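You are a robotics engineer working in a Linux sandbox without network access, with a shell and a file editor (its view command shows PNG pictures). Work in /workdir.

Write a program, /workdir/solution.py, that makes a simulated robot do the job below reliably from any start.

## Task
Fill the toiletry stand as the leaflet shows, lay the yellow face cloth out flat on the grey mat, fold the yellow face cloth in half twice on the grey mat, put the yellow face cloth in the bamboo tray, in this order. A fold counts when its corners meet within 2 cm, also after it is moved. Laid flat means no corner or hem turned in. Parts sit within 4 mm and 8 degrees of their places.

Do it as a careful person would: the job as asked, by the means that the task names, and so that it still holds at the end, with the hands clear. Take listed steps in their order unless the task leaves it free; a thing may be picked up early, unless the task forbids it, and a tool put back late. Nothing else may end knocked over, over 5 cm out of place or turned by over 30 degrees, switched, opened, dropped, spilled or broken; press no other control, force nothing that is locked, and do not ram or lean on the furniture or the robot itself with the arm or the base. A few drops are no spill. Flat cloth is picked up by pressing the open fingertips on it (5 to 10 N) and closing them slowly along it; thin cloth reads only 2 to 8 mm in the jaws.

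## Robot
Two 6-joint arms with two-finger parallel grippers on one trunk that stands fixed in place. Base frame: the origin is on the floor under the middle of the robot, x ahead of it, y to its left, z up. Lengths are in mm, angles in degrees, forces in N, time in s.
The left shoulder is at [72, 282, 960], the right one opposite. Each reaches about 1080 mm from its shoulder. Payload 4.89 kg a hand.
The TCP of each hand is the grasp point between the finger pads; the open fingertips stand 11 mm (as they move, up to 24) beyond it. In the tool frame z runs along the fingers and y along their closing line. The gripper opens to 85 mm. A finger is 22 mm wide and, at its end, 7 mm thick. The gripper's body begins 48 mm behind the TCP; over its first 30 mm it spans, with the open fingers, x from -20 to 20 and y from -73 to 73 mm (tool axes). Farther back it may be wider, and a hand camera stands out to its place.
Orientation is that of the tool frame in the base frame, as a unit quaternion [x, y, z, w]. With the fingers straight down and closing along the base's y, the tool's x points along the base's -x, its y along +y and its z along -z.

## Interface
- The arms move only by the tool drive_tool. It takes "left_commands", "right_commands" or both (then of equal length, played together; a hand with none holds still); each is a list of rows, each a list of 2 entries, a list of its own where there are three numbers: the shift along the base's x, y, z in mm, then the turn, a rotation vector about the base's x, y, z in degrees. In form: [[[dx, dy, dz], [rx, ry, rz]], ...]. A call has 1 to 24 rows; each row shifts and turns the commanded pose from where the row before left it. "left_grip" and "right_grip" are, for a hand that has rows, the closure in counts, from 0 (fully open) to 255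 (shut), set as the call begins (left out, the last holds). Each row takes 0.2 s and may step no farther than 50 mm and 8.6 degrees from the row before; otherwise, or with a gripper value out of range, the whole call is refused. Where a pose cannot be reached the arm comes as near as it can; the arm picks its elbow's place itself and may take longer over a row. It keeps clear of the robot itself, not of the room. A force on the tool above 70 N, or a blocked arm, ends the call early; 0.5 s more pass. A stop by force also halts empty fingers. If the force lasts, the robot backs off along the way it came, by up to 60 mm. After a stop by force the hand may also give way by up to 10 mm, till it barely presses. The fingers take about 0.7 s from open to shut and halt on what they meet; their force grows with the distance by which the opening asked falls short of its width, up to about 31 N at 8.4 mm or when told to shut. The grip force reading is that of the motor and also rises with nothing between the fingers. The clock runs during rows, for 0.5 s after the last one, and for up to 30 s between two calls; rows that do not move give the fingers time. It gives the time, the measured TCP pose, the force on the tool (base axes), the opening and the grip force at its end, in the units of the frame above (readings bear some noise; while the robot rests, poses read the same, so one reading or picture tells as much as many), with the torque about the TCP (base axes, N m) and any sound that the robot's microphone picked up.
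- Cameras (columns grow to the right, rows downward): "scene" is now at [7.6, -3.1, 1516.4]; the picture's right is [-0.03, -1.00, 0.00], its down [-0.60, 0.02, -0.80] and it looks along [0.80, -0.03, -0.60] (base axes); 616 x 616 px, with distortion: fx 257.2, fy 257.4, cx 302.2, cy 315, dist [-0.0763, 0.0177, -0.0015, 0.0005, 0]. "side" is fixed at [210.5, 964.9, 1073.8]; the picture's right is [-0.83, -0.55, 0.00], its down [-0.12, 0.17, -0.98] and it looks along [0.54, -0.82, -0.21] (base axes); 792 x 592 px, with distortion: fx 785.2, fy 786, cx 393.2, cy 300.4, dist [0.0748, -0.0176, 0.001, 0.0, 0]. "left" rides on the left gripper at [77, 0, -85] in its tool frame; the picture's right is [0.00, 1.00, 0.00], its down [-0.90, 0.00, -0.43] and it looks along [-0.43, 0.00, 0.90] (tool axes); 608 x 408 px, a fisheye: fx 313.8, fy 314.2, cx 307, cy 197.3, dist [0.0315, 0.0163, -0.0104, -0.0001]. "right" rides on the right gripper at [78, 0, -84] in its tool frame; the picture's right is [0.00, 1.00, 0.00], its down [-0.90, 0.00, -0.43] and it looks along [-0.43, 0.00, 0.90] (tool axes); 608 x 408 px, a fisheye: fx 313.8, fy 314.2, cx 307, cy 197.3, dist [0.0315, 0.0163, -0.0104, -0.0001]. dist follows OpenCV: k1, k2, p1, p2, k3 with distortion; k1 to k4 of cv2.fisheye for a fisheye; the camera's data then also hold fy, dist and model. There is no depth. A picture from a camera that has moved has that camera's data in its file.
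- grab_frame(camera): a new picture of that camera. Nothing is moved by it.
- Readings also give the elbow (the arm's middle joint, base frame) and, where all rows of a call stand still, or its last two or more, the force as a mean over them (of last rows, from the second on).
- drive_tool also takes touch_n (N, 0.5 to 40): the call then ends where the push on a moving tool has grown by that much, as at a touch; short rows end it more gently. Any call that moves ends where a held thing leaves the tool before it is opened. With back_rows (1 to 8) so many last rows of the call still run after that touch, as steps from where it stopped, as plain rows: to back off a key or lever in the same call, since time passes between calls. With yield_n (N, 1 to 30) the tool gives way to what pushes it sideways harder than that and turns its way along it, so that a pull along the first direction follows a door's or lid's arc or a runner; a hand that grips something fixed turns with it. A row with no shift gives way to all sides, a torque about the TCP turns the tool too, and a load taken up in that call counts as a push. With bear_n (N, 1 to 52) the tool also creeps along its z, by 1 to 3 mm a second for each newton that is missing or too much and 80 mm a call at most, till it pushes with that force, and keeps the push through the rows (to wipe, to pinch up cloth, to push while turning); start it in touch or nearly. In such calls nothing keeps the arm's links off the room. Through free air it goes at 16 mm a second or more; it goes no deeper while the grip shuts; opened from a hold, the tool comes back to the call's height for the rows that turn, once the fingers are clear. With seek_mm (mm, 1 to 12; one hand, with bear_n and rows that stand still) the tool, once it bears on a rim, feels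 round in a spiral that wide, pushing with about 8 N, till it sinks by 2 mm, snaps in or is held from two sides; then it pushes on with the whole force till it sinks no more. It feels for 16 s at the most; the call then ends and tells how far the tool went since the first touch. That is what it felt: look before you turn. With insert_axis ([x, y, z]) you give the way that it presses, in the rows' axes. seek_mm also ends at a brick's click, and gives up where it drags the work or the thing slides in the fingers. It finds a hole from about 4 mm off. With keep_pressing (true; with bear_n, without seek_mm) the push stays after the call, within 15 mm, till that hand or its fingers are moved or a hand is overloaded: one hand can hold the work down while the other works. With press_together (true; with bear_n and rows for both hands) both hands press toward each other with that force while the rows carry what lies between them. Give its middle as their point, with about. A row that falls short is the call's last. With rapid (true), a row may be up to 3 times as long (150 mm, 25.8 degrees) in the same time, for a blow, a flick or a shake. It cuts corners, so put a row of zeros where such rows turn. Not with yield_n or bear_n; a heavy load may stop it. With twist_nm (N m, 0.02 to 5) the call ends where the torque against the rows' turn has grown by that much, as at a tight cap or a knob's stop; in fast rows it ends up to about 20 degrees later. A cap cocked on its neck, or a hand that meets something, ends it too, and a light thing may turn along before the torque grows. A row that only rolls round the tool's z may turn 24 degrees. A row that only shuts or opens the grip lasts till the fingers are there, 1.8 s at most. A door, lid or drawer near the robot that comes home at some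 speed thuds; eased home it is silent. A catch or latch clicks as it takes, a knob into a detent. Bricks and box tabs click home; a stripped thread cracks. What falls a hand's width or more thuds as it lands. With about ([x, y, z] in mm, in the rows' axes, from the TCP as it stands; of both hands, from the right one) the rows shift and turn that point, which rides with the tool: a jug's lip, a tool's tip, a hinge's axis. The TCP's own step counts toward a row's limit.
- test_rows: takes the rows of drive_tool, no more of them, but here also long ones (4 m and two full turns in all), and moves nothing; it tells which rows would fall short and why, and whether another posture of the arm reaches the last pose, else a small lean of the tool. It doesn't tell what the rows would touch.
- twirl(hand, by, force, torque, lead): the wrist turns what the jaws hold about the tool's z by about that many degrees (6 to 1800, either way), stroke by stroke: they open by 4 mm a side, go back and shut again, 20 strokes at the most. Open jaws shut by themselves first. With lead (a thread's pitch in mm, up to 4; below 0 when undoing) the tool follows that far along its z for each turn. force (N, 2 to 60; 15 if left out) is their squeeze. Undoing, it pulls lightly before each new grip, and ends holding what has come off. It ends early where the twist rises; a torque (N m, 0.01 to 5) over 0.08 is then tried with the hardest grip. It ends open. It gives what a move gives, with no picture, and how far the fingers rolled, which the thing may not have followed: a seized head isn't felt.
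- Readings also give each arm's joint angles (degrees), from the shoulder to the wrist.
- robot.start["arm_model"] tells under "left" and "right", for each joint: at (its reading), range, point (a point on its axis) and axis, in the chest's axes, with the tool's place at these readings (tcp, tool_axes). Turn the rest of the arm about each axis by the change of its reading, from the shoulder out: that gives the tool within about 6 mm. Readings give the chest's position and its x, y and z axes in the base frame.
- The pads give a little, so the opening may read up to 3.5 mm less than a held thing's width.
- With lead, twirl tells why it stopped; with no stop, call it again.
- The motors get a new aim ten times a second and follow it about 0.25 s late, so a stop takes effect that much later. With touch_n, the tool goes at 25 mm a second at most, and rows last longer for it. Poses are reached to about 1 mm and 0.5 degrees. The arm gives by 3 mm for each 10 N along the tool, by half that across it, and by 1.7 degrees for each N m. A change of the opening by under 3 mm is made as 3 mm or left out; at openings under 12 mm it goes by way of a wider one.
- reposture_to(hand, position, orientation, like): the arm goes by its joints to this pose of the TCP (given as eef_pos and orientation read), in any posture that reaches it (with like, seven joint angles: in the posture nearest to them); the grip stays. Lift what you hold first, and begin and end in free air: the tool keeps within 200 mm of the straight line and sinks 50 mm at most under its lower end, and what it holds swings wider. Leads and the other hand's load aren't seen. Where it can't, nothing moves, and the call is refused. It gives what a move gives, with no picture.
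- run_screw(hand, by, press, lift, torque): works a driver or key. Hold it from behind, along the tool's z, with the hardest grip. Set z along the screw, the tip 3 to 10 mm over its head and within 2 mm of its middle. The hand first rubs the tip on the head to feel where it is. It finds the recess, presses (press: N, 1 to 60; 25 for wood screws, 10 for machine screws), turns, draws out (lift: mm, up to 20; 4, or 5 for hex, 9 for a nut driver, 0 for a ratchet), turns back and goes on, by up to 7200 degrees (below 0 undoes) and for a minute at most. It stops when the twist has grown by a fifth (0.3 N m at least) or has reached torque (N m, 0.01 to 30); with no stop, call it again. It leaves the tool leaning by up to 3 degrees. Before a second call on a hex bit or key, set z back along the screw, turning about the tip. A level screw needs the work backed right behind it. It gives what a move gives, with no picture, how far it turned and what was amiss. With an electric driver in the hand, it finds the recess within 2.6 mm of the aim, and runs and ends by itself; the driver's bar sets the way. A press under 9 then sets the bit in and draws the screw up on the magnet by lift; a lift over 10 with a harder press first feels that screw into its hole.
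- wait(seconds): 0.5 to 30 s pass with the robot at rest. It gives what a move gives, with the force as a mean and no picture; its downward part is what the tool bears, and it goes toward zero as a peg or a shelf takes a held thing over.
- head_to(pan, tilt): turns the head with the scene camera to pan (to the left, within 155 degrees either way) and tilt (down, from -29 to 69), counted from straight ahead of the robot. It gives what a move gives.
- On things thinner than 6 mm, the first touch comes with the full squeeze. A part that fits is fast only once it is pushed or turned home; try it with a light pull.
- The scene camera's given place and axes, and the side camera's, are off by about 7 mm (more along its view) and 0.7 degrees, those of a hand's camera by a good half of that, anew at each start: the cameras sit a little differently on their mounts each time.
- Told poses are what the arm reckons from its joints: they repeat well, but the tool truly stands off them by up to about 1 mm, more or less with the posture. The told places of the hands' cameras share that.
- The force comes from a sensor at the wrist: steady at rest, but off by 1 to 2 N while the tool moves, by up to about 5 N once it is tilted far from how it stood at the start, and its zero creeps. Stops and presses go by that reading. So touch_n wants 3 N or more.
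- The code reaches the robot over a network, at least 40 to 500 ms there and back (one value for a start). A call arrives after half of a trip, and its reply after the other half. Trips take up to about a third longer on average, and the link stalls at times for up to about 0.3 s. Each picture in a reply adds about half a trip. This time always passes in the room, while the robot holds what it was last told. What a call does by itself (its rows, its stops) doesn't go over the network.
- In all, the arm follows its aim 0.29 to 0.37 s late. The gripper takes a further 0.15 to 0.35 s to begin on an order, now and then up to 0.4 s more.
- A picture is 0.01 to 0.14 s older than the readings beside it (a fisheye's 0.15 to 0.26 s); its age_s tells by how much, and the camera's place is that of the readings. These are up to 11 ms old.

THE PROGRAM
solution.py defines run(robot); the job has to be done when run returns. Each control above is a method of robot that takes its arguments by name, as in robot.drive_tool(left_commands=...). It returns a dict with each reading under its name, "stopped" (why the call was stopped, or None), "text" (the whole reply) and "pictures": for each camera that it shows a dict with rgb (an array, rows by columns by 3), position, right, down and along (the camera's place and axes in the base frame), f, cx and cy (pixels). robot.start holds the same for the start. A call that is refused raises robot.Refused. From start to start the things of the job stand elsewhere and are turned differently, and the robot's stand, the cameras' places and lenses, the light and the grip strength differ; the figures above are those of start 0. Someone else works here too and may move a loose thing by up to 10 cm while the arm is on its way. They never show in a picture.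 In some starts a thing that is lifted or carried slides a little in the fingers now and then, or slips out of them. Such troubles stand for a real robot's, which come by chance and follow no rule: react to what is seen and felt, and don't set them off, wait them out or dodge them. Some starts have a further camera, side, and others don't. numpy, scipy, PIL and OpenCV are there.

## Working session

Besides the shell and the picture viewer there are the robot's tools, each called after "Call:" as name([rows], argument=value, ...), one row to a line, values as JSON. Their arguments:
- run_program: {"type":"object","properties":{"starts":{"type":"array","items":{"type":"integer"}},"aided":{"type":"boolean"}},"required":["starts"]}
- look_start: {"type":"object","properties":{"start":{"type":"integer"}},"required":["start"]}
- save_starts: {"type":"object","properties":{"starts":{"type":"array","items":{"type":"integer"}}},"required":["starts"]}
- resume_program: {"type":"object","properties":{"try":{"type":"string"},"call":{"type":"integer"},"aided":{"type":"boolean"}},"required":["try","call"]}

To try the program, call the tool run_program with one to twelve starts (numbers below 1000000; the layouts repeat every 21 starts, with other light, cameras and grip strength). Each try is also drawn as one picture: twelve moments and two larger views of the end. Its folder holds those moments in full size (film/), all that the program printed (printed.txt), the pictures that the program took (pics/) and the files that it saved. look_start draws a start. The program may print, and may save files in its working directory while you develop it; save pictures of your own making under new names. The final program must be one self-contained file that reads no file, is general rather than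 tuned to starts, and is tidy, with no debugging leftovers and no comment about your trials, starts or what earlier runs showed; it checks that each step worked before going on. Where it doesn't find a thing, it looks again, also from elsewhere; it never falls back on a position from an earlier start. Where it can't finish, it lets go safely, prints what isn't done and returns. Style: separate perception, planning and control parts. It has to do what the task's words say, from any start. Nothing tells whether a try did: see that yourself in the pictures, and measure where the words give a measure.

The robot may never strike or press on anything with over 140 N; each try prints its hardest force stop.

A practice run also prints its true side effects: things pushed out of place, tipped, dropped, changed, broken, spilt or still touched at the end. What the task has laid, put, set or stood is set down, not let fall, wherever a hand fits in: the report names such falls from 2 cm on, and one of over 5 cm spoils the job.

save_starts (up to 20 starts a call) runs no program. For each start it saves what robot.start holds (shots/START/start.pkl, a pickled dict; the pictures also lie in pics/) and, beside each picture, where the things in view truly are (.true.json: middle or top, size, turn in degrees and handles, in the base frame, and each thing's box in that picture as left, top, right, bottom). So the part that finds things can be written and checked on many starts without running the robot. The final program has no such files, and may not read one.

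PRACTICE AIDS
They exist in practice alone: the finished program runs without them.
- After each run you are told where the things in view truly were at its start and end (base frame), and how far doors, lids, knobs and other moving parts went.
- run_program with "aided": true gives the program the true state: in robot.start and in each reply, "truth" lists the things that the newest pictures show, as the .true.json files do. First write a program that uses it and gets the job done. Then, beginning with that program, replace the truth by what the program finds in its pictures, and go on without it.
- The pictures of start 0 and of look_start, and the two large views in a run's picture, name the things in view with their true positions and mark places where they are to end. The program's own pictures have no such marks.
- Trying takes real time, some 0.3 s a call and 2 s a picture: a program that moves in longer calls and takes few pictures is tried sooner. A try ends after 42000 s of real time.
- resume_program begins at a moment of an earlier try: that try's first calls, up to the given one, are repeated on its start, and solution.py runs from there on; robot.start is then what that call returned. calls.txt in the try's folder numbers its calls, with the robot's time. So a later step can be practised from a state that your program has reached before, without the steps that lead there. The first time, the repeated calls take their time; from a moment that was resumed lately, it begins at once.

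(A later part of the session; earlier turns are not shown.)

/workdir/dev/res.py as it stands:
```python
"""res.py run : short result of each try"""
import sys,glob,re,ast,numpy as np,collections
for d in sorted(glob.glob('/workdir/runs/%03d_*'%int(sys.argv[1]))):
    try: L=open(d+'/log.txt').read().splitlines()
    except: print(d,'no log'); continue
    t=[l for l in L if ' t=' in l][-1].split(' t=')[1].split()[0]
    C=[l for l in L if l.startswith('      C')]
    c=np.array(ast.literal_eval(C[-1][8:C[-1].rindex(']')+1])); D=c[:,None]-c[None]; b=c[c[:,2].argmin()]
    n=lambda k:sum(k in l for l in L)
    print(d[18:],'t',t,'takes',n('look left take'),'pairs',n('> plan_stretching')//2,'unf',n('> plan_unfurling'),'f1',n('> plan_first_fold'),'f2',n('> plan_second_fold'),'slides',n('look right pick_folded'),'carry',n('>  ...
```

Call:
run_program(starts=[1,9,20,15,48,49,52,53,54,55,56,58], aided=true)

```text
start 1: the program ran to its end; ended at 1514 s after 610 calls; force stops 0; side effects: none; picture: runs/052_start1/film.png
truly, at the start (base frame, mm): toiletry stand middle [757.0, 157.0, 751.0], turned -87.0 degrees; footed soap dish middle [707.0, 274.0, 756.0], turned 126.0 degrees; shampoo bottle middle [1044.0, 295.0, 782.0], turned 138.0 degrees; shower gel bottle middle [699.0, 401.0, 782.0], turned 0.0 degrees; lotion bottle middle [876.0, 294.0, 782.0], turned -134.0 degrees; tooth mug middle [790.0, 422.0, 777.0], turned -33.0 degrees; round guest soap middle [614.0, 294.0, 750.0], turned 41.0 degrees; yellow face cloth middle [980.0, -471.0, 758.0], its own corners [[1070.0, -406.0, 743.0], [1003.0, -538.0, 743.0], [949.0, -569.0, 743.0], [898.0, -352.0, 747.0]], 36% lying open; grey mat top [785.0, -100.0, 743.0], turned -90.0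 degrees; bamboo tray top [731.0, -418.0, 746.0], turned -83.0 degrees; bamboo tray middle [731.0, -418.0, 753.0], turned -83.0 degrees
truly, at the end (base frame, mm): toiletry stand middle [757.0, 157.0, 751.0], turned -87.0 degrees; footed soap dish middle [707.0, 274.0, 756.0], turned 126.0 degrees; shampoo bottle middle [1044.0, 295.0, 782.0], turned 138.0 degrees; shower gel bottle middle [699.0, 401.0, 782.0], turned 0.0 degrees; lotion bottle middle [876.0, 294.0, 782.0], turned -134.0 degrees; tooth mug middle [790.0, 422.0, 777.0], turned -33.0 degrees; round guest soap middle [614.0, 294.0, 750.0], turned 41.0 degrees; yellow face cloth middle [703.0, -188.0, 766.0], its own corners [[727.0, -156.0, 746.0], [718.0, -86.0, 750.0], [725.0, -106.0, 746.0], [775.0, -136.0, 749.0]], 25% lying open; grey mat top [785.0, -100.0, 743.0], turned -90.0 degrees; bamboo tray top [731.0, -418.0, 746.0], turned -83.0 degrees; bamboo tray middle [731.0, -418.0, 753.0], turned -83.0 degrees

start 9: the program ran to its end; ended at 1382 s after 592 calls; force stops 0; side effects: none; picture: runs/052_start9/film.png
truly, at the start (base frame, mm): toiletry stand middle [790.0, 154.0, 751.0], turned -95.0 degrees; footed soap dish middle [728.0, 443.0, 756.0], turned -119.0 degrees; shampoo bottle middle [641.0, 448.0, 782.0], turned -120.0 degrees; shower gel bottle middle [859.0, 279.0, 782.0], turned -11.0 degrees; lotion bottle middle [641.0, 253.0, 782.0], turned 53.0 degrees; tooth mug middle [933.0, 283.0, 777.0], turned -36.0 degrees; round guest soap middle [739.0, 309.0, 750.0], turned -74.0 degrees; yellow face cloth middle [1011.0, -400.0, 758.0], its own corners [[1074.0, -308.0, 743.0], [1048.0, -457.0, 744.0], [1012.0, -501.0, 743.0], [903.0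, -314.0, 747.0]], 35% lying open; grey mat top [785.0, -100.0, 743.0], turned -90.0 degrees; bamboo tray top [699.0, -460.0, 746.0], turned -91.0 degrees; bamboo tray middle [699.0, -460.0, 753.0], turned -91.0 degrees
truly, at the end (base frame, mm): toiletry stand middle [790.0, 154.0, 751.0], turned -95.0 degrees; footed soap dish middle [728.0, 443.0, 756.0], turned -119.0 degrees; shampoo bottle middle [641.0, 448.0, 782.0], turned -120.0 degrees; shower gel bottle middle [859.0, 279.0, 782.0], turned -11.0 degrees; lotion bottle middle [641.0, 253.0, 782.0], turned 53.0 degrees; tooth mug middle [933.0, 283.0, 777.0], turned -36.0 degrees; round guest soap middle [739.0, 309.0, 750.0], turned -74.0 degrees; yellow face cloth middle [697.0, -465.0, 758.0], its own corners [[625.0, -531.0, 755.0], [626.0, -526.0, 749.0], [623.0, -518.0, 767.0], [628.0, -532.0, 761.0]], 27% lying open; grey mat top [785.0, -100.0, 743.0], turned -90.0 degrees; bamboo tray top [699.0, -460.0, 746.0], turned -91.0 degrees; bamboo tray middle [699.0, -460.0, 753.0], turned -91.0 degrees

start 20: the program ran to its end; ended at 1527 s after 579 calls; force stops 0; side effects: none; picture: runs/052_start20/film.png
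truly, at the start (base frame, mm): toiletry stand middle [804.0, 148.0, 751.0], turned -90.0 degrees; footed soap dish middle [974.0, 314.0, 756.0], turned -1.0 degrees; shampoo bottle middle [791.0, 327.0, 782.0], turned 156.0 degrees; shower gel bottle middle [907.0, 258.0, 782.0], turned -115.0 degrees; lotion bottle middle [848.0, 446.0, 782.0], turned -177.0 degrees; tooth mug middle [657.0, 257.0, 777.0], turned -37.0 degrees; round guest soap middle [671.0, 398.0, 750.0], turned 36.0 degrees; yellow face cloth middle [1030.0, -380.0, 758.0], its own corners [[1092.0, -291.0, 743.0], [1073.0, -434.0, 743.0], [1035.0, -485.0, 743.0], [912.0, -300.0, 748.0]], 34% lying open; grey mat top [785.0, -100.0, 743.0], turned -90.0 degrees; bamboo tray top [716.0, -413.0, 746.0], turned -97.0 degrees; bamboo tray middle [716.0, -413.0, 753.0], turned -97.0 degrees
truly, at the end (base frame, mm): toiletry stand middle [804.0, 148.0, 751.0], turned -90.0 degrees; footed soap dish middle [974.0, 314.0, 756.0], turned -1.0 degrees; shampoo bottle middle [791.0, 327.0, 782.0], turned 156.0 degrees; shower gel bottle middle [907.0, 258.0, 782.0], turned -115.0 degrees; lotion bottle middle [848.0, 446.0, 782.0], turned -177.0 degrees; tooth mug middle [657.0, 257.0, 777.0], turned -37.0 degrees; round guest soap middle [671.0, 398.0, 750.0], turned 36.0 degrees; yellow face cloth middle [689.0, -83.0, 752.0], its own corners [[681.0, -17.0, 746.0], [737.0, 84.0, 746.0], [823.0, -182.0, 761.0], [617.0, -257.0, 746.0]], 67% lying open; grey mat top [785.0, -100.0, 743.0], turned -90.0 degrees; bamboo tray top [716.0, -413.0, 746.0], turned -97.0 degrees; bamboo tray middle [716.0, -413.0, 753.0], turned -97.0 degrees

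start 15: the program ran to its end; ended at 1503 s after 627 calls; force stops 0; side effects: none; picture: runs/052_start15/film.png
truly, at the start (base frame, mm): toiletry stand middle [873.0, 244.0, 751.0], turned -90.0 degrees; footed soap dish middle [758.0, 502.0, 756.0], turned 142.0 degrees; shampoo bottle middle [910.0, 487.0, 782.0], turned 56.0 degrees; shower gel bottle middle [682.0, 381.0, 782.0], turned -19.0 degrees; lotion bottle middle [677.0, 554.0, 782.0], turned -95.0 degrees; tooth mug middle [906.0, 370.0, 777.0], turned 147.0 degrees; round guest soap middle [779.0, 353.0, 750.0], turned -93.0 degrees; yellow face cloth middle [1048.0, -373.0, 759.0], its own corners [[1128.0, -300.0, 743.0], [1085.0, -432.0, 743.0], [1044.0, -479.0, 743.0], [950.0, -271.0, 748.0]], 36% lying open; grey mat top [835.0, 0.0, 743.0], turned -90.0 degrees; bamboo tray top [767.0, -359.0, 746.0], turned -81.0 degrees; bamboo tray middle [767.0, -359.0, 753.0], turned -81.0 degrees
truly, at the end (base frame, mm): toiletry stand middle [873.0, 244.0, 751.0], turned -90.0 degrees; footed soap dish middle [758.0, 502.0, 756.0], turned 142.0 degrees; shampoo bottle middle [910.0, 487.0, 782.0], turned 56.0 degrees; shower gel bottle middle [682.0, 381.0, 782.0], turned -19.0 degrees; lotion bottle middle [677.0, 554.0, 782.0], turned -95.0 degrees; tooth mug middle [906.0, 370.0, 777.0], turned 147.0 degrees; round guest soap middle [779.0, 353.0, 750.0], turned -93.0 degrees; yellow face cloth middle [738.0, 16.0, 752.0], its own corners [[714.0, -174.0, 746.0], [861.0, -53.0, 757.0], [740.0, 200.0, 745.0], [775.0, 48.0, 746.0]], 58% lying open; grey mat top [835.0, 0.0, 743.0], turned -90.0 degrees; bamboo tray top [767.0, -359.0, 746.0], turned -81.0 degrees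; bamboo tray middle [767.0, -359.0, 753.0], turned -81.0 degrees

start 48: the program ran to its end; ended at 1445 s after 554 calls; force stops 0; side effects: none; picture: runs/052_start48/film.png
truly, at the start (base frame, mm): toiletry stand middle [782.0, 245.0, 751.0], turned -91.0 degrees; footed soap dish middle [877.0, 377.0, 756.0], turned 0.0 degrees; shampoo bottle middle [887.0, 547.0, 782.0], turned 13.0 degrees; shower gel bottle middle [980.0, 262.0, 782.0], turned 54.0 degrees; lotion bottle middle [711.0, 334.0, 782.0], turned -162.0 degrees; tooth mug middle [802.0, 368.0, 777.0], turned -6.0 degrees; round guest soap middle [814.0, 521.0, 750.0], turned -1.0 degrees; yellow face cloth middle [984.0, -329.0, 760.0], its own corners [[1045.0, -236.0, 743.0], [1036.0, -377.0, 743.0], [1005.0, -432.0, 743.0], [865.0, -254.0, 748.0]], 36% lying open; grey mat top [785.0, 0.0, 743.0], turned -90.0 degrees; bamboo tray top [712.0, -332.0, 746.0], turned -93.0 degrees; bamboo tray middle [712.0, -332.0, 753.0], turned -93.0 degrees
truly, at the end (base frame, mm): toiletry stand middle [782.0, 245.0, 751.0], turned -91.0 degrees; footed soap dish middle [877.0, 377.0, 756.0], turned 0.0 degrees; shampoo bottle middle [887.0, 547.0, 782.0], turned 13.0 degrees; shower gel bottle middle [980.0, 262.0, 782.0], turned 54.0 degrees; lotion bottle middle [711.0, 334.0, 782.0], turned -162.0 degrees; tooth mug middle [802.0, 368.0, 777.0], turned -6.0 degrees; round guest soap middle [814.0, 521.0, 750.0], turned -1.0 degrees; yellow face cloth middle [709.0, -331.0, 760.0], its own corners [[642.0, -397.0, 749.0], [639.0, -384.0, 773.0], [640.0, -399.0, 762.0], [644.0, -403.0, 753.0]], 27% lying open; grey mat top [785.0, 0.0, 743.0], turned -90.0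 degrees; bamboo tray top [712.0, -332.0, 746.0], turned -93.0 degrees; bamboo tray middle [712.0, -332.0, 753.0], turned -93.0 degrees

start 49: the program ran to its end; ended at 1518 s after 576 calls; force stops 0; side effects: none; picture: runs/052_start49/film.png
truly, at the start (base frame, mm): toiletry stand middle [804.0, 232.0, 751.0], turned -90.0 degrees; footed soap dish middle [676.0, 327.0, 756.0], turned -68.0 degrees; shampoo bottle middle [663.0, 450.0, 782.0], turned -62.0 degrees; shower gel bottle middle [953.0, 510.0, 782.0], turned 20.0 degrees; lotion bottle middle [804.0, 388.0, 782.0], turned 113.0 degrees; tooth mug middle [955.0, 427.0, 777.0], turned -175.0 degrees; round guest soap middle [981.0, 315.0, 750.0], turned 171.0 degrees; yellow face cloth middle [974.0, -349.0, 759.0], its own corners [[1036.0, -261.0, 743.0], [1017.0, -404.0, 743.0], [976.0, -454.0, 743.0], [857.0, -269.0, 748.0]], 35% lying open; grey mat top [785.0, 0.0, 743.0], turned -90.0 degrees; bamboo tray top [713.0, -356.0, 746.0], turned -87.0 degrees; bamboo tray middle [713.0, -356.0, 753.0], turned -87.0 degrees
truly, at the end (base frame, mm): toiletry stand middle [804.0, 232.0, 751.0], turned -90.0 degrees; footed soap dish middle [676.0, 327.0, 756.0], turned -68.0 degrees; shampoo bottle middle [663.0, 450.0, 782.0], turned -62.0 degrees; shower gel bottle middle [953.0, 510.0, 782.0], turned 20.0 degrees; lotion bottle middle [804.0, 388.0, 782.0], turned 113.0 degrees; tooth mug middle [955.0, 427.0, 777.0], turned -175.0 degrees; round guest soap middle [981.0, 315.0, 750.0], turned 171.0 degrees; yellow face cloth middle [712.0, -354.0, 758.0], its own corners [[650.0, -426.0, 764.0], [645.0, -414.0, 767.0], [641.0, -421.0, 749.0], [650.0,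 -427.0, 759.0]], 26% lying open; grey mat top [785.0, 0.0, 743.0], turned -90.0 degrees; bamboo tray top [713.0, -356.0, 746.0], turned -87.0 degrees; bamboo tray middle [713.0, -356.0, 753.0], turned -87.0 degrees

start 52: the program ran to its end; ended at 1474 s after 604 calls; force stops 0; side effects: none; picture: runs/052_start52/film.png
truly, at the start (base frame, mm): toiletry stand middle [834.0, 301.0, 751.0], turned -88.0 degrees; footed soap dish middle [617.0, 399.0, 756.0], turned 17.0 degrees; shampoo bottle middle [825.0, 409.0, 782.0], turned 129.0 degrees; shower gel bottle middle [736.0, 623.0, 782.0], turned 5.0 degrees; lotion bottle middle [884.0, 529.0, 782.0], turned -26.0 degrees; tooth mug middle [942.0, 435.0, 777.0], turned -64.0 degrees; round guest soap middle [640.0, 488.0, 750.0], turned -126.0 degrees; yellow face cloth middle [1009.0, -288.0, 760.0], its own corners [[1074.0, -199.0, 743.0], [1060.0, -339.0, 743.0], [1027.0, -392.0, 743.0], [892.0, -208.0, 748.0]], 35% lying open; grey mat top [785.0, 50.0, 743.0], turned -90.0 degrees; bamboo tray top [715.0, -251.0, 746.0], turned -94.0 degrees; bamboo tray middle [715.0, -251.0, 753.0], turned -94.0 degrees
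truly, at the end (base frame, mm): toiletry stand middle [834.0, 301.0, 751.0], turned -88.0 degrees; footed soap dish middle [617.0, 399.0, 756.0], turned 17.0 degrees; shampoo bottle middle [825.0, 409.0, 782.0], turned 129.0 degrees; shower gel bottle middle [736.0, 623.0, 782.0], turned 5.0 degrees; lotion bottle middle [884.0, 529.0, 782.0], turned -26.0 degrees; tooth mug middle [942.0, 435.0, 777.0], turned -64.0 degrees; round guest soap middle [640.0, 488.0, 750.0], turned -126.0 degrees; yellow face cloth middle [712.0, -285.0, 761.0], its own corners [[644.0, -340.0, 749.0], [638.0, -350.0, 752.0], [640.0, -352.0, 758.0], [645.0, -342.0, 769.0]], 26% lying open; grey mat top [785.0, 50.0, 743.0], turned -90.0 degrees; bamboo tray top [713.0, -290.0, 746.0], turned -96.0 degrees; bamboo tray middle [713.0, -290.0, 753.0], turned -96.0 degrees

start 53: the program ran to its end; ended at 1465 s after 601 calls; force stops 0; side effects: none; picture: runs/052_start53/film.png
truly, at the start (base frame, mm): toiletry stand middle [841.0, 236.0, 751.0], turned -91.0 degrees; footed soap dish middle [823.0, 554.0, 756.0], turned -127.0 degrees; shampoo bottle middle [978.0, 445.0, 782.0], turned 73.0 degrees; shower gel bottle middle [631.0, 359.0, 782.0], turned -128.0 degrees; lotion bottle middle [802.0, 311.0, 782.0], turned 77.0 degrees; tooth mug middle [793.0, 409.0, 777.0], turned -134.0 degrees; round guest soap middle [945.0, 363.0, 750.0], turned -151.0 degrees; yellow face cloth middle [983.0, -288.0, 760.0], its own corners [[1027.0, -189.0, 743.0], [1036.0, -332.0, 743.0], [1013.0, -389.0, 743.0], [862.0, -219.0, 747.0]], 34% lying open; grey mat top [785.0, 0.0, 743.0], turned -90.0 degrees; bamboo tray top [711.0, -346.0, 746.0], turned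 -99.0 degrees; bamboo tray middle [711.0, -346.0, 753.0], turned -99.0 degrees
truly, at the end (base frame, mm): toiletry stand middle [841.0, 236.0, 751.0], turned -91.0 degrees; footed soap dish middle [823.0, 554.0, 756.0], turned -127.0 degrees; shampoo bottle middle [978.0, 445.0, 782.0], turned 73.0 degrees; shower gel bottle middle [631.0, 359.0, 782.0], turned -128.0 degrees; lotion bottle middle [802.0, 311.0, 782.0], turned 77.0 degrees; tooth mug middle [793.0, 409.0, 777.0], turned -134.0 degrees; round guest soap middle [945.0, 363.0, 750.0], turned -151.0 degrees; yellow face cloth middle [714.0, -343.0, 758.0], its own corners [[634.0, -404.0, 759.0], [640.0, -404.0, 754.0], [638.0, -397.0, 749.0], [633.0, -386.0, 772.0]], 27% lying open; grey mat top [785.0, 0.0, 743.0], turned -90.0 degrees; bamboo tray top [711.0, -346.0, 746.0], turned -99.0 degrees; bamboo tray middle [711.0, -346.0, 753.0], turned -99.0 degrees

start 54: the program ran to its end; ended at 1399 s after 587 calls; force stops 0; side effects: none; picture: runs/052_start54/film.png
truly, at the start (base frame, mm): toiletry stand middle [844.0, 271.0, 751.0], turned -87.0 degrees; footed soap dish middle [622.0, 362.0, 756.0], turned -157.0 degrees; shampoo bottle middle [849.0, 511.0, 782.0], turned -83.0 degrees; shower gel bottle middle [719.0, 388.0, 782.0], turned 169.0 degrees; lotion bottle middle [787.0, 391.0, 782.0], turned -61.0 degrees; tooth mug middle [667.0, 462.0, 777.0], turned 98.0 degrees; round guest soap middle [874.0, 375.0, 750.0], turned -109.0 degrees; yellow face cloth middle [1027.0, -274.0, 758.0], its own corners [[1089.0, -184.0, 743.0], [1075.0, -328.0, 743.0], [1038.0, -378.0, 743.0], [910.0, -193.0, 748.0]], 36% lying open; grey mat top [785.0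, 0.0, 743.0], turned -90.0 degrees; bamboo tray top [733.0, -352.0, 746.0], turned -93.0 degrees; bamboo tray middle [733.0, -352.0, 753.0], turned -93.0 degrees
truly, at the end (base frame, mm): toiletry stand middle [844.0, 271.0, 751.0], turned -87.0 degrees; footed soap dish middle [622.0, 362.0, 756.0], turned -157.0 degrees; shampoo bottle middle [849.0, 511.0, 782.0], turned -83.0 degrees; shower gel bottle middle [719.0, 388.0, 782.0], turned 169.0 degrees; lotion bottle middle [787.0, 391.0, 782.0], turned -61.0 degrees; tooth mug middle [667.0, 462.0, 777.0], turned 98.0 degrees; round guest soap middle [874.0, 375.0, 750.0], turned -109.0 degrees; yellow face cloth middle [730.0, -351.0, 760.0], its own corners [[662.0, -421.0, 760.0], [665.0, -424.0, 756.0], [669.0, -419.0, 749.0], [660.0, -405.0, 767.0]], 26% lying open; grey mat top [785.0, 0.0, 743.0], turned -90.0 degrees; bamboo tray top [733.0, -351.0, 746.0], turned -93.0 degrees; bamboo tray middle [733.0, -351.0, 753.0], turned -93.0 degrees

start 55: the program ran to its end; ended at 1257 s after 492 calls; force stops 0; side effects: none; picture: runs/052_start55/film.png
truly, at the start (base frame, mm): toiletry stand middle [792.0, 290.0, 751.0], turned -90.0 degrees; footed soap dish middle [688.0, 591.0, 756.0], turned 78.0 degrees; shampoo bottle middle [865.0, 470.0, 782.0], turned 87.0 degrees; shower gel bottle middle [760.0, 409.0, 782.0], turned 111.0 degrees; lotion bottle middle [802.0, 493.0, 782.0], turned -149.0 degrees; tooth mug middle [835.0, 572.0, 777.0], turned -87.0 degrees; round guest soap middle [947.0, 445.0, 750.0], turned 18.0 degrees; yellow face cloth middle [988.0, -304.0, 759.0], its own corners [[1043.0, -212.0, 743.0], [1039.0, -354.0, 743.0], [1006.0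, -409.0, 743.0], [867.0, -231.0, 748.0]], 36% lying open; grey mat top [785.0, 50.0, 743.0], turned -90.0 degrees; bamboo tray top [715.0, -256.0, 746.0], turned -88.0 degrees; bamboo tray middle [715.0, -256.0, 753.0], turned -88.0 degrees
truly, at the end (base frame, mm): toiletry stand middle [792.0, 290.0, 751.0], turned -90.0 degrees; footed soap dish middle [688.0, 591.0, 756.0], turned 78.0 degrees; shampoo bottle middle [865.0, 470.0, 782.0], turned 87.0 degrees; shower gel bottle middle [760.0, 409.0, 782.0], turned 111.0 degrees; lotion bottle middle [802.0, 493.0, 782.0], turned -149.0 degrees; tooth mug middle [835.0, 572.0, 777.0], turned -87.0 degrees; round guest soap middle [947.0, 445.0, 750.0], turned 18.0 degrees; yellow face cloth middle [718.0, -256.0, 759.0], its own corners [[648.0, -323.0, 763.0], [653.0, -320.0, 768.0], [648.0, -318.0, 749.0], [651.0, -329.0, 758.0]], 26% lying open; grey mat top [785.0, 50.0, 743.0], turned -90.0 degrees; bamboo tray top [715.0, -257.0, 746.0], turned -88.0 degrees; bamboo tray middle [715.0, -257.0, 753.0], turned -88.0 degrees

start 56: the program ran to its end; ended at 1519 s after 619 calls; force stops 0; side effects: none; picture: runs/052_start56/film.png
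truly, at the start (base frame, mm): toiletry stand middle [777.0, 168.0, 751.0], turned -86.0 degrees; footed soap dish middle [842.0, 299.0, 756.0], turned 88.0 degrees; shampoo bottle middle [748.0, 343.0, 782.0], turned -15.0 degrees; shower gel bottle middle [808.0, 414.0, 782.0], turned -46.0 degrees; lotion bottle middle [739.0, 440.0, 782.0], turned 87.0 degrees; tooth mug middle [679.0, 335.0, 777.0], turned 31.0 degrees; round guest soap middle [912.0, 290.0, 750.0], turned 84.0 degrees; yellow face cloth middle [1024.0, -377.0, 760.0], its own corners [[1073.0, -284.0, 743.0], [1077.0, -424.0, 743.0], [1047.0, -480.0, 743.0], [904.0, -307.0, 748.0]], 35% lying open; grey mat top [785.0, -100.0, 743.0], turned -90.0 degrees; bamboo tray top [713.0, -459.0, 746.0], turned -83.0 degrees; bamboo tray middle [713.0, -459.0, 753.0], turned -83.0 degrees
truly, at the end (base frame, mm): toiletry stand middle [777.0, 168.0, 751.0], turned -86.0 degrees; footed soap dish middle [842.0, 299.0, 756.0], turned 88.0 degrees; shampoo bottle middle [748.0, 343.0, 782.0], turned -15.0 degrees; shower gel bottle middle [808.0, 414.0, 782.0], turned -46.0 degrees; lotion bottle middle [739.0, 440.0, 782.0], turned 87.0 degrees; tooth mug middle [679.0, 335.0, 777.0], turned 31.0 degrees; round guest soap middle [912.0, 290.0, 750.0], turned 84.0 degrees; yellow face cloth middle [710.0, -458.0, 760.0], its own corners [[661.0, -535.0, 749.0], [652.0, -522.0, 772.0], [659.0, -540.0, 760.0], [658.0, -539.0, 754.0]], 26% lying open; grey mat top [785.0, -100.0, 743.0], turned -90.0 degrees; bamboo tray top [713.0, -459.0, 746.0], turned -83.0 degrees; bamboo tray middle [713.0, -459.0, 753.0], turned -83.0 degrees

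start 58: the program ran to its end; ended at 1389 s after 550 calls; force stops 0; side effects: none; picture: runs/052_start58/film.png
truly, at the start (base frame, mm): toiletry stand middle [829.0, 240.0, 751.0], turned -92.0 degrees; footed soap dish middle [664.0, 357.0, 756.0], turned -79.0 degrees; shampoo bottle middle [744.0, 400.0, 782.0], turned -69.0 degrees; shower gel bottle middle [671.0, 482.0, 782.0], turned -145.0 degrees; lotion bottle middle [748.0, 334.0, 782.0], turned -99.0 degrees; tooth mug middle [940.0, 330.0, 777.0], turned -12.0 degrees; round guest soap middle [846.0, 348.0, 750.0], turned 95.0 degrees; yellow face cloth middle [995.0, -306.0, 761.0], its own corners [[1086.0, -242.0, 743.0], [1024.0, -367.0, 743.0], [983.0, -409.0, 745.0], [909.0, -193.0, 748.0]], 36% lying open; grey mat top [785.0, 0.0, 743.0], turned -90.0 degrees; bamboo tray top [723.0, -348.0, 746.0], turned -99.0 degrees; bamboo tray middle [723.0, -348.0, 753.0], turned -99.0 degrees
truly, at the end (base frame, mm): toiletry stand middle [829.0, 240.0, 751.0], turned -92.0 degrees; footed soap dish middle [664.0, 357.0, 756.0], turned -79.0 degrees; shampoo bottle middle [744.0, 400.0, 782.0], turned -69.0 degrees; shower gel bottle middle [671.0, 482.0, 782.0], turned -145.0 degrees; lotion bottle middle [748.0, 334.0, 782.0], turned -99.0 degrees; tooth mug middle [940.0, 330.0, 777.0], turned -12.0 degrees; round guest soap middle [846.0, 348.0, 750.0], turned 95.0 degrees; yellow face cloth middle [720.0, -349.0, 758.0], its own corners [[644.0, -404.0, 751.0], [641.0, -397.0, 774.0], [640.0, -406.0, 763.0], [648.0, -417.0, 757.0]], 27% lying open; grey mat top [785.0, 0.0, 743.0], turned -90.0 degrees; bamboo tray top [723.0, -348.0, 746.0], turned -99.0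 degrees; bamboo tray middle [723.0, -348.0, 753.0], turned -99.0 degrees
```

```bash
cd /workdir/dev; python3 res.py 52; python3 stages.py 52 > /tmp/st.txt; wc /tmp/st.txt; tail -4 /tmp/st.txt; grep -h INTRAY /workdir/runs/052_*/log.txt | tr '\n' ' '
```

```text
start1 t 1514 takes 0 pairs 12 unf 9 f1 4 f2 4 slides 7 carry 2 xy 76 3d 76 [[-2, 50, 0], [48, 20, 2], [-10, 69, 5]] ['Done']
start15 t 1502 takes 0 pairs 22 unf 7 f1 7 f2 1 slides 1 carry 1 xy 375 3d 375 [[-26, -374, 1], [35, -152, 1], [121, -253, 12]] ['Done']
start20 t 1527 takes 0 pairs 14 unf 9 f1 3 f2 3 slides 7 carry 2 xy 361 3d 361 [[56, 101, 0], [-64, -240, 0], [142, -165, 15]] ['Done']
start48 t 1444 takes 0 pairs 14 unf 7 f1 3 f2 3 slides 7 carry 2 xy 20 3d 28 [[2, -6, 4], [-2, -2, 13], [-3, 13, 24]] ['Done']
start49 t 1518 takes 0 pairs 11 unf 8 f1 4 f2 4 slides 4 carry 4 xy 14 3d 20 [[9, -6, 10], [9, -5, 15], [4, 7, 18]] ['Done']
start52 t 1474 takes 0 pairs 10 unf 8 f1 4 f2 4 slides 12 carry 2 xy 13 3d 20 [[-6, -10, 3], [-4, -12, 9], [1, -2, 20]] ['Done']
start53 t 1465 takes 0 pairs 14 unf 7 f1 4 f2 4 slides 4 carry 4 xy 19 3d 26 [[2, -7, 5], [-4, -7, 10], [-5, 11, 23]] ['Done']
start54 t 1399 takes 0 pairs 16 unf 5 f1 4 f2 4 slides 4 carry 4 xy 20 3d 25 [[-4, -5, 7], [-7, -2, 11], [-9, 14, 18]] ['Done']
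start55 t 1257 takes 0 pairs 8 unf 8 f1 3 f2 3 slides 3 carry 3 xy 11 3d 20 [[3, -11, 9], [0, -5, 14], [5, -2, 19]] ['Done']
start56 t 1519 takes 0 pairs 14 unf 7 f1 5 f2 4 slides 4 carry 4 xy 19 3d 28 [[-3, -4, 5], [-2, -5, 11], [-9, 13, 23]] ['Done']
start58 t 1388 takes 0 pairs 11 unf 8 f1 3 f2 3 slides 7 carry 2 xy 21 3d 27 [[4, -13, 6], [-4, -2, 12], [-3, 7, 23]] ['Done']
start9 t 1382 takes 0 pairs 11 unf 7 f1 4 f2 4 slides 8 carry 3 xy 15 3d 20 [[-1, -5, 6], [2, -6, 12], [-3, 8, 18]] ['Done']
  247  1825 15229 /tmp/st.txt
half 41 mean [[-4.8, -11.2, 10.7], [1.1, -7.5, 10.0]] sd [[10.9, 3.2, 5.0], [4.9, 3.4, 4.0]]
fold2 39 mean [[-0.5, -7.6, 6.0], [0.1, -8.9, 11.1], [3.2, 0.5, 22.3]] sd [[3.6, 3.4, 1.3], [4.3, 3.4, 1.7], [6.3, 5.1, 3.0]]
push 67 mean [[-2.6, -8.5, 6.3], [-4.2, -10.2, 11.4], [-4.5, 0.8, 24.1]] sd [[3.5, 2.7, 2.4], [5.0, 3.1, 2.7], [8.1, 4.9, 5.2]]
tray 32 mean [[0.4, -8.3, 5.6], [-0.7, -7.3, 11.2], [-1.2, 5.1, 21.7]] sd [[4.3, 3.7, 1.7], [5.9, 3.6, 1.4], [7.2, 5.7, 2.4]]
INTRAY [-1.  5.] INTRAY [-3.  2.] INTRAY [-1. -2.] INTRAY [-3. -0.] INTRAY [4. 6.] INTRAY [-5. -0.] INTRAY [-4.  1.] INTRAY [-3. -1.] INTRAY [-0. -2.] INTRAY [-4. -0.] INTRAY [-1.  1.] INTRAY [ 2. 10.] INTRAY [-2.  5.] INTRAY [-7.  2.] INTRAY [-0.  5.] INTRAY [-7. -0.] INTRAY [3. 3.] INTRAY [2. 5.] INTRAY [0. 8.] INTRAY [-10.  -1.] INTRAY [-3. -0.] INTRAY [-4.  5.] INTRAY [ 2. -3.] INTRAY [3. 1.] INTRAY [ 0. -2.] INTRAY [-1.  1.] INTRAY [-7.  0.] INTRAY [-3.  2.] INTRAY [0. 5.] INTRAY [-3. -2.] INTRAY [-3.  3.] INTRAY [-2.  3.] INTRAY [-3. -5.] 
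```

```bash
cd /workdir/dev; grep -v '^  flat' /tmp/st.txt | cut -c1-110 | head -230
```

```text
052_start1
  half T [147.1 292.6] b9.3 w7.9 [[-22,-17,11],[-8,-11,5]]
  fold2 T [145.9 146.1] b7.3 w5.3 [[-8,-12,5],[-7,-13,10],[13,-8,22]] xy21
  push  T [147.4 147.9] b8.1 w7.1 [[-9,-12,4],[-9,-13,10],[7,-7,25]] xy17
  push  T [147.3 147.3] b8.3 w7.3 [[-9,-12,4],[-9,-13,10],[7,-7,25]] xy17
  push  T [147.7 146.7] b8.0 w7.1 [[-9,-12,4],[-9,-13,10],[7,-7,25]] xy17
  push  T [147.8 146.7] b8.2 w7.3 [[-9,-12,4],[-9,-13,10],[7,-7,25]] xy17
  push  T [147.9 146.3] b8.6 w7.2 [[-9,-12,4],[-9,-13,10],[7,-7,25]] xy17
  half T [145.5 287.7] b2.5 w7.5 [[8,-13,14],[-5,-4,11]]
  fold2 T [146.6 143.6] b11.1 w7.6 [[-5,-3,6],[5,-10,7],[-3,4,27]] xy16
  push  T [148. 145.5] b11.5 w8.0 [[-8,-4,8],[-2,-10,9],[-15,5,31]] xy20
  tray  T [154.9 148.6] b8.4 w10.1 [[-8,-3,6],[-9,-10,11],[-22,8,25]] xy23
  half T [139. 288.8] b4.9 w4.1 [[5,-9,17],[6,-8,16]]
  fold2 T [146.6 144.1] b5.7 w4.8 [[3,-8,7],[2,-8,13],[-2,6,24]] xy15
  push  T [148.7 144.3] b6.7 w7.1 [[-2,-10,13],[-3,-11,19],[-9,3,32]] xy15
  tray  T [149.6 145.5] b9.4 w8.3 [[2,-6,6],[-1,-5,12],[-5,13,22]] xy21
  half T [153.1 284.5] b4.4 w9.7 [[-40,-19,0],[-5,-10,6]]
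  fold2 F [129. 143.6] b9.0 w23.7 [[-7,-6,5],[-3,-33,18],[16,37,34]] xy72
052_start15
  half T [144.3 293.4] b14.1 w10.8 [[-14,-17,13],[3,-13,6]]
  fold2 T [142.2 142.5] b5.7 w3.9 [[2,-13,7],[-1,-9,11],[13,-6,23]] xy14
  push  T [141.6 145. ] b5.1 w3.3 [[0,-14,12],[-4,-11,17],[7,-8,31]] xy14
  tray  T [146.5 145.8] b8.9 w7.3 [[3,-17,8],[-3,-11,12],[8,-7,24]] xy17
052_start20
  half T [147.4 292.8] b10.8 w8.6 [[-14,-13,16],[-4,-7,7]]
  fold2 T [141.7 146.7] b5.6 w3.5 [[-4,-8,5],[-2,-12,9],[10,0,20]] xy16
  push  T [143.6 146.9] b6.9 w5.1 [[-6,-7,5],[-7,-10,10],[0,0,30]] xy13
  tray  T [146.7 149.8] b8.0 w5.9 [[0,-7,4],[-1,-12,10],[6,5,24]] xy18
  half T [145.9 291.3] b9.0 w7.0 [[-19,-15,13],[-1,-10,8]]
  fold2 T [144.8 145.8] b5.7 w4.7 [[-2,-10,5],[2,-14,9],[20,-6,23]] xy22
  push  T [144.3 146.7] b6.5 w4.8 [[-2,-11,4],[0,-15,9],[12,-6,27]] xy15
  tray  T [152.2 149.5] b8.5 w6.5 [[3,-11,5],[4,-13,10],[14,-2,22]] xy16
  half T [140.2 288.5] b3.5 w3.0 [[-1,-11,12],[3,-10,7]]
  fold2 T [142.6 145. ] b5.0 w3.4 [[2,-10,6],[2,-11,14],[2,0,21]] xy11
  push  T [147.9 147.6] b4.0 w2.8 [[2,-11,5],[-4,-11,12],[-6,2,17]] xy15
  push  T [144. 147.2] b6.6 w5.8 [[1,-10,7],[-5,-11,13],[-8,3,17]] xy16
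  push  T [143.4 145.9] b6.6 w6.7 [[1,-10,7],[-5,-11,13],[-8,3,17]] xy16
  push  T [143.2 144.7] b6.4 w8.2 [[1,-10,7],[-4,-11,13],[-8,3,17]] xy16
  push  T [144.6 145. ] b6.1 w7.7 [[1,-10,7],[-4,-11,13],[-8,3,17]] xy16
052_start48
  half T [146.6 288.2] b4.6 w11.4 [[2,-7,19],[-7,-6,9]]
  fold2 T [142.7 150.3] b5.5 w4.4 [[-7,-7,5],[-5,-11,10],[-5,4,22]] xy15
  push  T [139.2 143.7] b8.7 w12.1 [[-7,-8,4],[-14,-8,9],[-22,10,17]] xy24
  push  T [133.6 143.9] b9.3 w13.8 [[-7,-8,3],[-14,-8,7],[-22,9,16]] xy24
  push  T [133.3 142.2] b8.9 w15.1 [[-7,-7,3],[-14,-8,7],[-23,10,16]] xy25
  push  T [134.8 143. ] b8.6 w12.9 [[-7,-8,5],[-15,-9,9],[-23,9,16]] xy25
  push  T [133.9 142.8] b8.9 w12.6 [[-7,-8,4],[-14,-9,8],[-24,8,17]] xy25
  half T [142.8 292.1] b4.5 w4.6 [[0,-6,6],[3,-5,15]]
  fold2 T [141.7 144.7] b7.8 w6.1 [[0,-5,6],[-1,-6,12],[-1,6,24]] xy12
  push  T [145.3 144.5] b6.7 w5.1 [[-2,-7,9],[-4,-8,14],[-8,4,30]] xy13
  tray  T [152.2 143.3] b7.7 w12.3 [[-2,-7,4],[-5,-4,13],[-7,12,21]] xy20
  half T [143.1 291.3] b6.2 w4.2 [[-5,-8,8],[6,-7,14]]
  fold2 T [141.3 144.7] b6.2 w5.4 [[3,-7,5],[0,-7,11],[2,6,27]] xy13
  push  T [143.5 143.5] b6.2 w5.9 [[0,-8,9],[-4,-9,14],[-4,3,34]] xy12
  tray  T [147.4 144. ] b8.6 w6.2 [[2,-6,4],[-2,-2,13],[-3,13,24]] xy20
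052_start49
  half T [146.3 292.1] b11.7 w8.6 [[-13,-13,12],[-4,-10,7]]
  fold2 T [143. 142.6] b5.8 w5.0 [[-4,-11,5],[-7,-6,11],[6,-4,20]] xy13
  push  T [145.5 144.9] b6.4 w4.3 [[-5,-11,6],[-9,-6,12],[1,-4,26]] xy12
  tray  T [147.1 146.1] b7.8 w8.1 [[-2,-14,4],[-7,-9,10],[2,-3,21]] xy14
  half T [142.6 292.1] b13.1 w9.2 [[-4,-13,8],[14,-9,12]]
  fold2 T [144.1 141.5] b9.4 w7.3 [[-2,-1,9],[13,-10,11],[2,0,16]] xy17
  push  T [143.8 144.9] b10.2 w8.1 [[-3,-1,8],[12,-11,13],[-1,-1,21]] xy18
  tray  T [154. 145.3] b14.2 w11.3 [[0,0,8],[17,-11,9],[3,5,20]] xy21
  half T [143.8 291.2] b11.8 w8.9 [[-11,-14,16],[0,-12,6]]
  fold2 T [141.9 142.3] b6.2 w4.1 [[-1,-12,4],[-3,-12,10],[11,-7,19]] xy14
  push  T [143.7 144.3] b5.6 w3.9 [[-1,-11,2],[-4,-11,8],[4,-7,24]] xy11
  tray  T [152.9 141.4] b10.0 w14.2 [[-1,-13,2],[-3,-10,10],[4,-3,23]] xy13
  half T [138.7 288.3] b5.5 w7.2 [[6,-8,1],[4,-5,11]]
  fold2 T [145.3 142.4] b8.5 w5.9 [[4,-5,11],[7,-8,16],[1,2,19]] xy12
  push  T [143.2 142.8] b7.2 w5.7 [[3,-7,10],[5,-10,16],[-1,1,21]] xy12
  tray  T [161. 143.1] b12.5 w10.0 [[9,-6,10],[9,-5,15],[4,7,18]] xy14
052_start52
  half T [142.5 290.6] b4.5 w3.7 [[7,-9,3],[1,-4,5]]
  fold2 T [146.7 146. ] b10.7 w7.5 [[1,-5,5],[13,-12,13],[3,-1,20]] xy18
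  push  T [145.3 147. ] b9.8 w7.3 [[1,-5,5],[10,-14,15],[-1,0,20]] xy18
  tray  T [157.5 144.3] b9.6 w6.7 [[2,-7,5],[15,-12,12],[2,4,19]] xy21
  half T [143.2 290.9] b4.3 w5.0 [[-3,-8,5],[3,-7,15]]
  fold2 T [143.5 144.1] b5.3 w7.5 [[-1,-6,6],[-1,-15,12],[0,0,24]] xy15
  push  T [149.6 146.6] b5.5 w8.9 [[-3,-6,5],[-8,-15,11],[-10,3,24]] xy18
  push  T [144.4 144.9] b5.1 w12.3 [[-4,-6,6],[-8,-15,11],[-12,3,25]] xy18
  push  T [141.2 144.5] b4.9 w13.7 [[-4,-6,6],[-9,-15,11],[-12,3,25]] xy18
  push  T [139. 143.7] b5.1 w14.2 [[-4,-6,6],[-9,-15,11],[-12,3,25]] xy18
  push  T [138.1 143.2] b5.0 w15.1 [[-4,-6,6],[-9,-15,11],[-12,3,25]] xy18
  half T [146.8 292.6] b9.3 w7.0 [[-16,-12,14],[-1,-10,11]]
  fold2 T [143.8 149.7] b6.2 w4.4 [[-3,-9,5],[-1,-15,10],[14,-7,21]] xy17
  push  T [144.8 149. ] b6.4 w4.7 [[-2,-9,5],[-4,-15,9],[3,-2,22]] xy15
  push  T [145.2 148.2] b6.5 w4.5 [[-1,-9,5],[-3,-15,9],[3,-2,22]] xy15
  push  T [145.2 148.4] b6.2 w4.2 [[-1,-9,5],[-3,-15,9],[3,-2,22]] xy15
  push  T [145. 148.5] b5.7 w4.1 [[-2,-9,4],[-5,-13,8],[0,-1,22]] xy14
  push  T [143.2 149.5] b6.1 w4.5 [[-2,-9,4],[-4,-13,9],[0,-1,22]] xy14
  half T [145.1 294.6] b11.1 w8.6 [[-15,-11,7],[-3,-10,10]]
  fold2 T [144.1 144.2] b6.6 w5.9 [[-4,-10,5],[-2,-14,10],[11,-9,27]] xy15
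  push  T [144.5 144.6] b5.0 w5.2 [[-6,-10,9],[-3,-15,14],[5,-10,34]] xy16
  tray  T [142.3 145.8] b9.0 w6.2 [[-5,-11,3],[-3,-12,9],[1,-2,20]] xy13
052_start53
  half T [144.9 290.5] b4.2 w8.9 [[-2,-9,17],[-2,-8,7]]
  fold2 T [141.1 147. ] b5.7 w3.9 [[-1,-8,5],[-2,-8,11],[0,4,21]] xy12
  push  T [143.7 146.7] b5.6 w3.7 [[-3,-9,7],[-4,-10,13],[-6,1,29]] xy11
  tray  T [145.4 148.1] b8.9 w7.3 [[-2,-6,5],[-3,-7,11],[-3,8,22]] xy15
  half T [145.2 294.3] b9.5 w7.7 [[-17,-12,10],[3,-8,11]]
  fold2 T [143.8 144.4] b7.1 w6.9 [[1,-8,6],[5,-12,10],[18,-5,25]] xy18
  push  T [143.9 144.2] b5.5 w5.5 [[-1,-7,7],[4,-12,11],[10,-2,28]] xy13
  tray  T [151.4 140.4] b8.8 w9.6 [[-2,-8,6],[2,-10,11],[10,3,20]] xy16
  half T [142. 291.4] b6.3 w4.3 [[-4,-10,2],[3,-7,6]]
  fold2 T [142.8 142.6] b6.3 w6.1 [[3,-7,5],[-4,-5,10],[-1,3,19]] xy11
  push  T [144.2 143.8] b5.6 w5.4 [[1,-7,7],[-6,-5,10],[-6,2,27]] xy12
  tray  T [147.6 144.2] b9.1 w6.8 [[7,-6,4],[-3,-1,8],[-4,10,19]] xy19
  half T [139.8 288.4] b8.0 w5.8 [[-1,-8,12],[12,-2,17]]
  fold2 T [145.2 143.6] b6.8 w5.6 [[5,-3,5],[0,-9,10],[-3,4,24]] xy13
  push  T [146.5 144.6] b6.0 w6.3 [[4,-4,5],[-2,-10,8],[-6,4,29]] xy14
  tray  T [150.9 142.9] b8.1 w13.6 [[3,-6,5],[-3,-8,10],[-7,10,23]] xy19
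052_start54
  half T [145.9 293.3] b13.6 w10.4 [[-16,-16,9],[-5,-12,9]]
  fold2 T [142.4 147.6] b5.9 w3.8 [[-6,-13,5],[-3,-16,10],[9,-5,19]] xy17
  push  T [144.1 146.8] b5.9 w4.2 [[-8,-11,3],[-6,-15,9],[2,-3,23]] xy16
  tray  T [147.4 147.6] b7.8 w6.7 [[-2,-10,5],[2,-13,10],[8,1,25]] xy15
  half T [143.8 291.9] b7.0 w7.3 [[-14,-8,6],[-3,-4,10]]
  fold2 T [142.8 145.5] b6.5 w4.8 [[-5,-4,6],[0,-9,9],[4,4,17]] xy14
  push  T [144.7 143.1] b6.0 w4.2 [[-5,-4,5],[-1,-9,8],[0,4,17]] xy14
  tray  T [147.6 141.6] b6.9 w7.9 [[-6,-5,5],[-5,-8,10],[-1,7,18]] xy16
  half T [140.6 287. ] b3.7 w5.2 [[-6,-14,6],[0,-6,5]]
  fold2 T [140.5 141.8] b5.3 w3.4 [[0,-7,6],[-3,-6,12],[2,0,21]] xy8
  push  T [142.7 143. ] b5.0 w4.0 [[-1,-8,5],[-7,-8,13],[-6,-4,30]] xy10
  tray  T [150.4 144.2] b9.1 w12.4 [[-5,-8,5],[-8,-6,12],[-9,3,21]] xy12
  half T [141.1 289.1] b3.6 w3.9 [[-3,-7,9],[3,-4,17]]
  fold2 T [141.3 142.5] b6.1 w5.9 [[0,-4,6],[-2,-4,11],[0,7,22]] xy11
  push  T [142.9 140.9] b5.9 w6.6 [[-4,-5,10],[-6,-5,15],[-8,6,34]] xy11
  tray  T [146. 140.2] b7.3 w5.1 [[-4,-5,7],[-7,-2,11],[-10,14,18]] xy20
052_start55
  half T [142.4 291.5] b3.8 w8.6 [[-6,-14,16],[2,-13,5]]
  fold2 T [141.3 142.7] b6.1 w4.3 [[2,-14,5],[-2,-10,11],[5,-4,24]] xy14
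  push  T [143.3 145.9] b5.1 w3.3 [[1,-15,7],[-4,-11,13],[1,-7,30]] xy15
  tray  T [150.6 145.3] b8.1 w12.4 [[1,-15,4],[-5,-9,11],[-1,-3,25]] xy15
  half T [143. 291.8] b10.3 w8.0 [[-12,-14,14],[9,-11,8]]
  fold2 T [144.1 136.3] b4.6 w7.0 [[9,-11,7],[-2,-6,9],[9,-3,28]] xy14
  push  T [141.8 143.2] b5.4 w4.3 [[7,-11,7],[-4,-6,7],[4,-5,25]] xy13
  tray  T [156.1 143.2] b10.6 w10.9 [[11,-12,6],[0,-3,11],[8,-2,22]] xy16
  half T [141.7 297. ] b7.5 w5.1 [[-5,-10,9],[2,-9,15]]
  fold2 T [141. 142.7] b4.8 w4.1 [[0,-8,9],[-1,-6,15],[6,-4,20]] xy8
  push  T [142.9 144.2] b6.0 w4.1 [[-2,-9,10],[-3,-6,16],[2,-4,24]] xy9
  tray  T [150.1 142.5] b5.5 w9.9 [[3,-11,9],[0,-5,14],[5,-2,19]] xy11
052_start56
  half T [147.5 284.6] b3.1 w9.9 [[30,-6,6],[0,1,6]]
  fold2 T [150.2 138.8] b7.4 w10.0 [[0,1,6],[27,-9,11],[-6,6,21]] xy37
  push  T [153.6 139.7] b7.1 w12.2 [[-3,0,8],[22,-11,22],[-13,5,31]] xy38
  tray  T [151.7 143.3] b10.3 w9.7 [[-1,-2,6],[26,-7,13],[-12,10,10]] xy42
  half T [143.2 287.2] b3.7 w7.6 [[4,-10,13],[-6,-2,10]]
  fold2 T [145.2 144.1] b6.8 w4.7 [[-6,-2,6],[-1,-3,11],[-4,7,24]] xy10
  push  T [146.3 144.2] b6.0 w4.0 [[-7,-2,6],[-4,-3,12],[-9,6,26]] xy11
  tray  T [153. 146.4] b7.7 w5.3 [[-4,-5,7],[2,-4,12],[-6,9,22]] xy15
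  half T [141.5 292.5] b7.7 w5.8 [[-4,-14,5],[7,-8,17]]
  fold2 T [142.5 141.9] b5.6 w3.9 [[3,-8,8],[-2,-3,13],[-1,5,28]] xy14
  push  T [145.6 146.2] b5.4 w3.9 [[0,-10,12],[-7,-4,16],[-8,2,34]] xy14
  tray  T [148.7 149.6] b9.3 w6.4 [[2,-10,8],[-3,-1,12],[-6,9,22]] xy21
  half T [141.7 288.1] b4.2 w4.2 [[0,-9,15],[-3,1,6]]
  fold2 T [141.8 143.1] b5.8 w4.1 [[-2,1,6],[0,-3,11],[-5,13,26]] xy17
  push  T [146. 143.5] b6.9 w5.4 [[-2,0,6],[-1,-5,11],[-8,10,29]] xy16
  tray  T [147.9 145.1] b7.3 w5.3 [[-4,-3,5],[-3,-5,11],[-7,14,23]] xy19
052_start58
  half T [138.6 288.9] b3.8 w5.6 [[3,-12,17],[4,-8,9]]
  fold2 T [142. 145.] b5.4 w3.6 [[3,-9,5],[3,-9,10],[1,1,20]] xy10
  push  T [144.2 144.1] b4.7 w3.1 [[2,-9,7],[1,-9,13],[-3,1,25]] xy11
  tray  T [150.5 144.1] b13.1 w11.5 [[6,-12,5],[6,-11,11],[4,1,28]] xy13
  half T [142.1 288. ] b4.2 w7.0 [[0,-12,12],[-1,-9,7]]
  fold2 T [142.3 143.4] b6.7 w4.7 [[-1,-9,6],[2,-8,11],[0,0,20]] xy9
  push  T [146.8 143.3] b6.4 w4.6 [[-1,-9,5],[2,-9,11],[-2,-1,18]] xy9
  push  T [143.5 145.3] b5.6 w3.9 [[-2,-10,6],[1,-9,11],[-3,0,19]] xy10
  push  T [143.7 144.7] b5.5 w3.6 [[-2,-10,6],[2,-9,11],[-3,-1,19]] xy10
  push  T [143.6 144.8] b5.4 w3.8 [[-2,-10,6],[1,-9,11],[-3,0,19]] xy10
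  push  T [143.6 144.9] b5.4 w3.8 [[-2,-10,6],[1,-9,11],[-3,0,19]] xy10
  half T [138.8 290. ] b5.7 w4.8 [[-2,-13,5],[5,-13,12]]
  fold2 T [142.9 141. ] b6.7 w7.2 [[2,-13,7],[-4,-7,12],[-3,-2,23]] xy13
  push  T [144.3 144.4] b5.9 w4.6 [[1,-12,6],[-6,-7,10],[-7,-1,23]] xy14
  tray  T [147.2 143.9] b8.9 w9.4 [[6,-12,6],[-4,-3,12],[-4,6,23]] xy21
052_start9
  half T [141.1 291.1] b6.7 w5.2 [[-1,-12,12],[7,-9,18]]
  fold2 T [144. 143.6] b5.6 w4.4 [[2,-9,6],[2,-8,12],[-2,4,24]] xy14
  push  T [147.3 144.2] b6.8 w5.8 [[1,-10,6],[0,-9,12],[-7,3,30]] xy15
  tray  T [145.1 140.7] b6.5 w7.2 [[0,-10,6],[-4,-7,11],[-9,9,23]] xy21
  half T [144.1 291.1] b4.7 w4.9 [[-1,-13,15],[-1,-8,7]]
  fold2 T [140.2 146.9] b6.1 w4.0 [[-2,-8,6],[-2,-7,12],[-1,5,26]] xy13
  push  T [146.7 142.1] b5.0 w4.3 [[-2,-8,6],[-2,-7,12],[-8,6,24]] xy15
  push  T [133.3 137.3] b6.0 w10.8 [[-3,-8,6],[-3,-7,11],[-9,6,22]] xy15
  push  T [129.9 136.2] b7.4 w11.6 [[-2,-8,6],[-3,-7,12],[-9,5,20]] xy15
  push  T [130.4 137.1] b7.7 w11.1 [[-3,-8,6],[-3,-7,12],[-9,5,22]] xy15
  push  T [130. 137.6] b7.8 w10.9 [[-3,-8,6],[-3,-7,12],[-9,6,22]] xy15
  half T [141.4 291.7] b4.2 w5.0 [[3,-6,15],[3,-6,15]]
  fold2 T [144.1 145.6] b4.7 w4.1 [[0,-6,6],[2,-9,12],[-2,6,20]] xy16
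  push  T [141.9 146. ] b6.5 w5.9 [[-1,-6,8],[-1,-9,13],[-6,6,24]] xy16
  tray  T [147.1 143.6] b6.0 w8.4 [[-2,-8,6],[-4,-10,12],[-7,8,19]] xy18
  half T [139.1 288.9] b3.7 w2.8 [[6,-8,18],[2,-5,12]]
  fold2 T [143.5 144.1] b5.2 w3.4 [[0,-5,6],[4,-7,11],[-1,3,19]] xy11
  push  T [142.6 141.9] b6.5 w4.9 [[-5,-8,14],[-3,-9,20],[-9,-1,35]] xy10
  tray  T [150.8 142.2] b8.6 w6.2 [[-1,-5,6],[2,-6,12],[-4,8,18]] xy15
half 41 mean [[-4.8, -11.2, 10.7], [1.1, -7.5, 10.0]] sd [[10.9, 3.2, 5.0], [4.9, 3.4, 4.0]]
fold2 39 mean [[-0.5, -7.6, 6.0], [0.1, -8.9, 11.1], [3.2, 0.5, 22.3]] sd [[3.6, 3.4, 1.3], [4.3, 3.4, 1.7], [
push 67 mean [[-2.6, -8.5, 6.3], [-4.2, -10.2, 11.4], [-4.5, 0.8, 24.1]] sd [[3.5, 2.7, 2.4], [5.0, 3.1, 2.7],
tray 32 mean [[0.4, -8.3, 5.6], [-0.7, -7.3, 11.2], [-1.2, 5.1, 21.7]] sd [[4.3, 3.7, 1.7], [5.9, 3.6, 1.4], [
```

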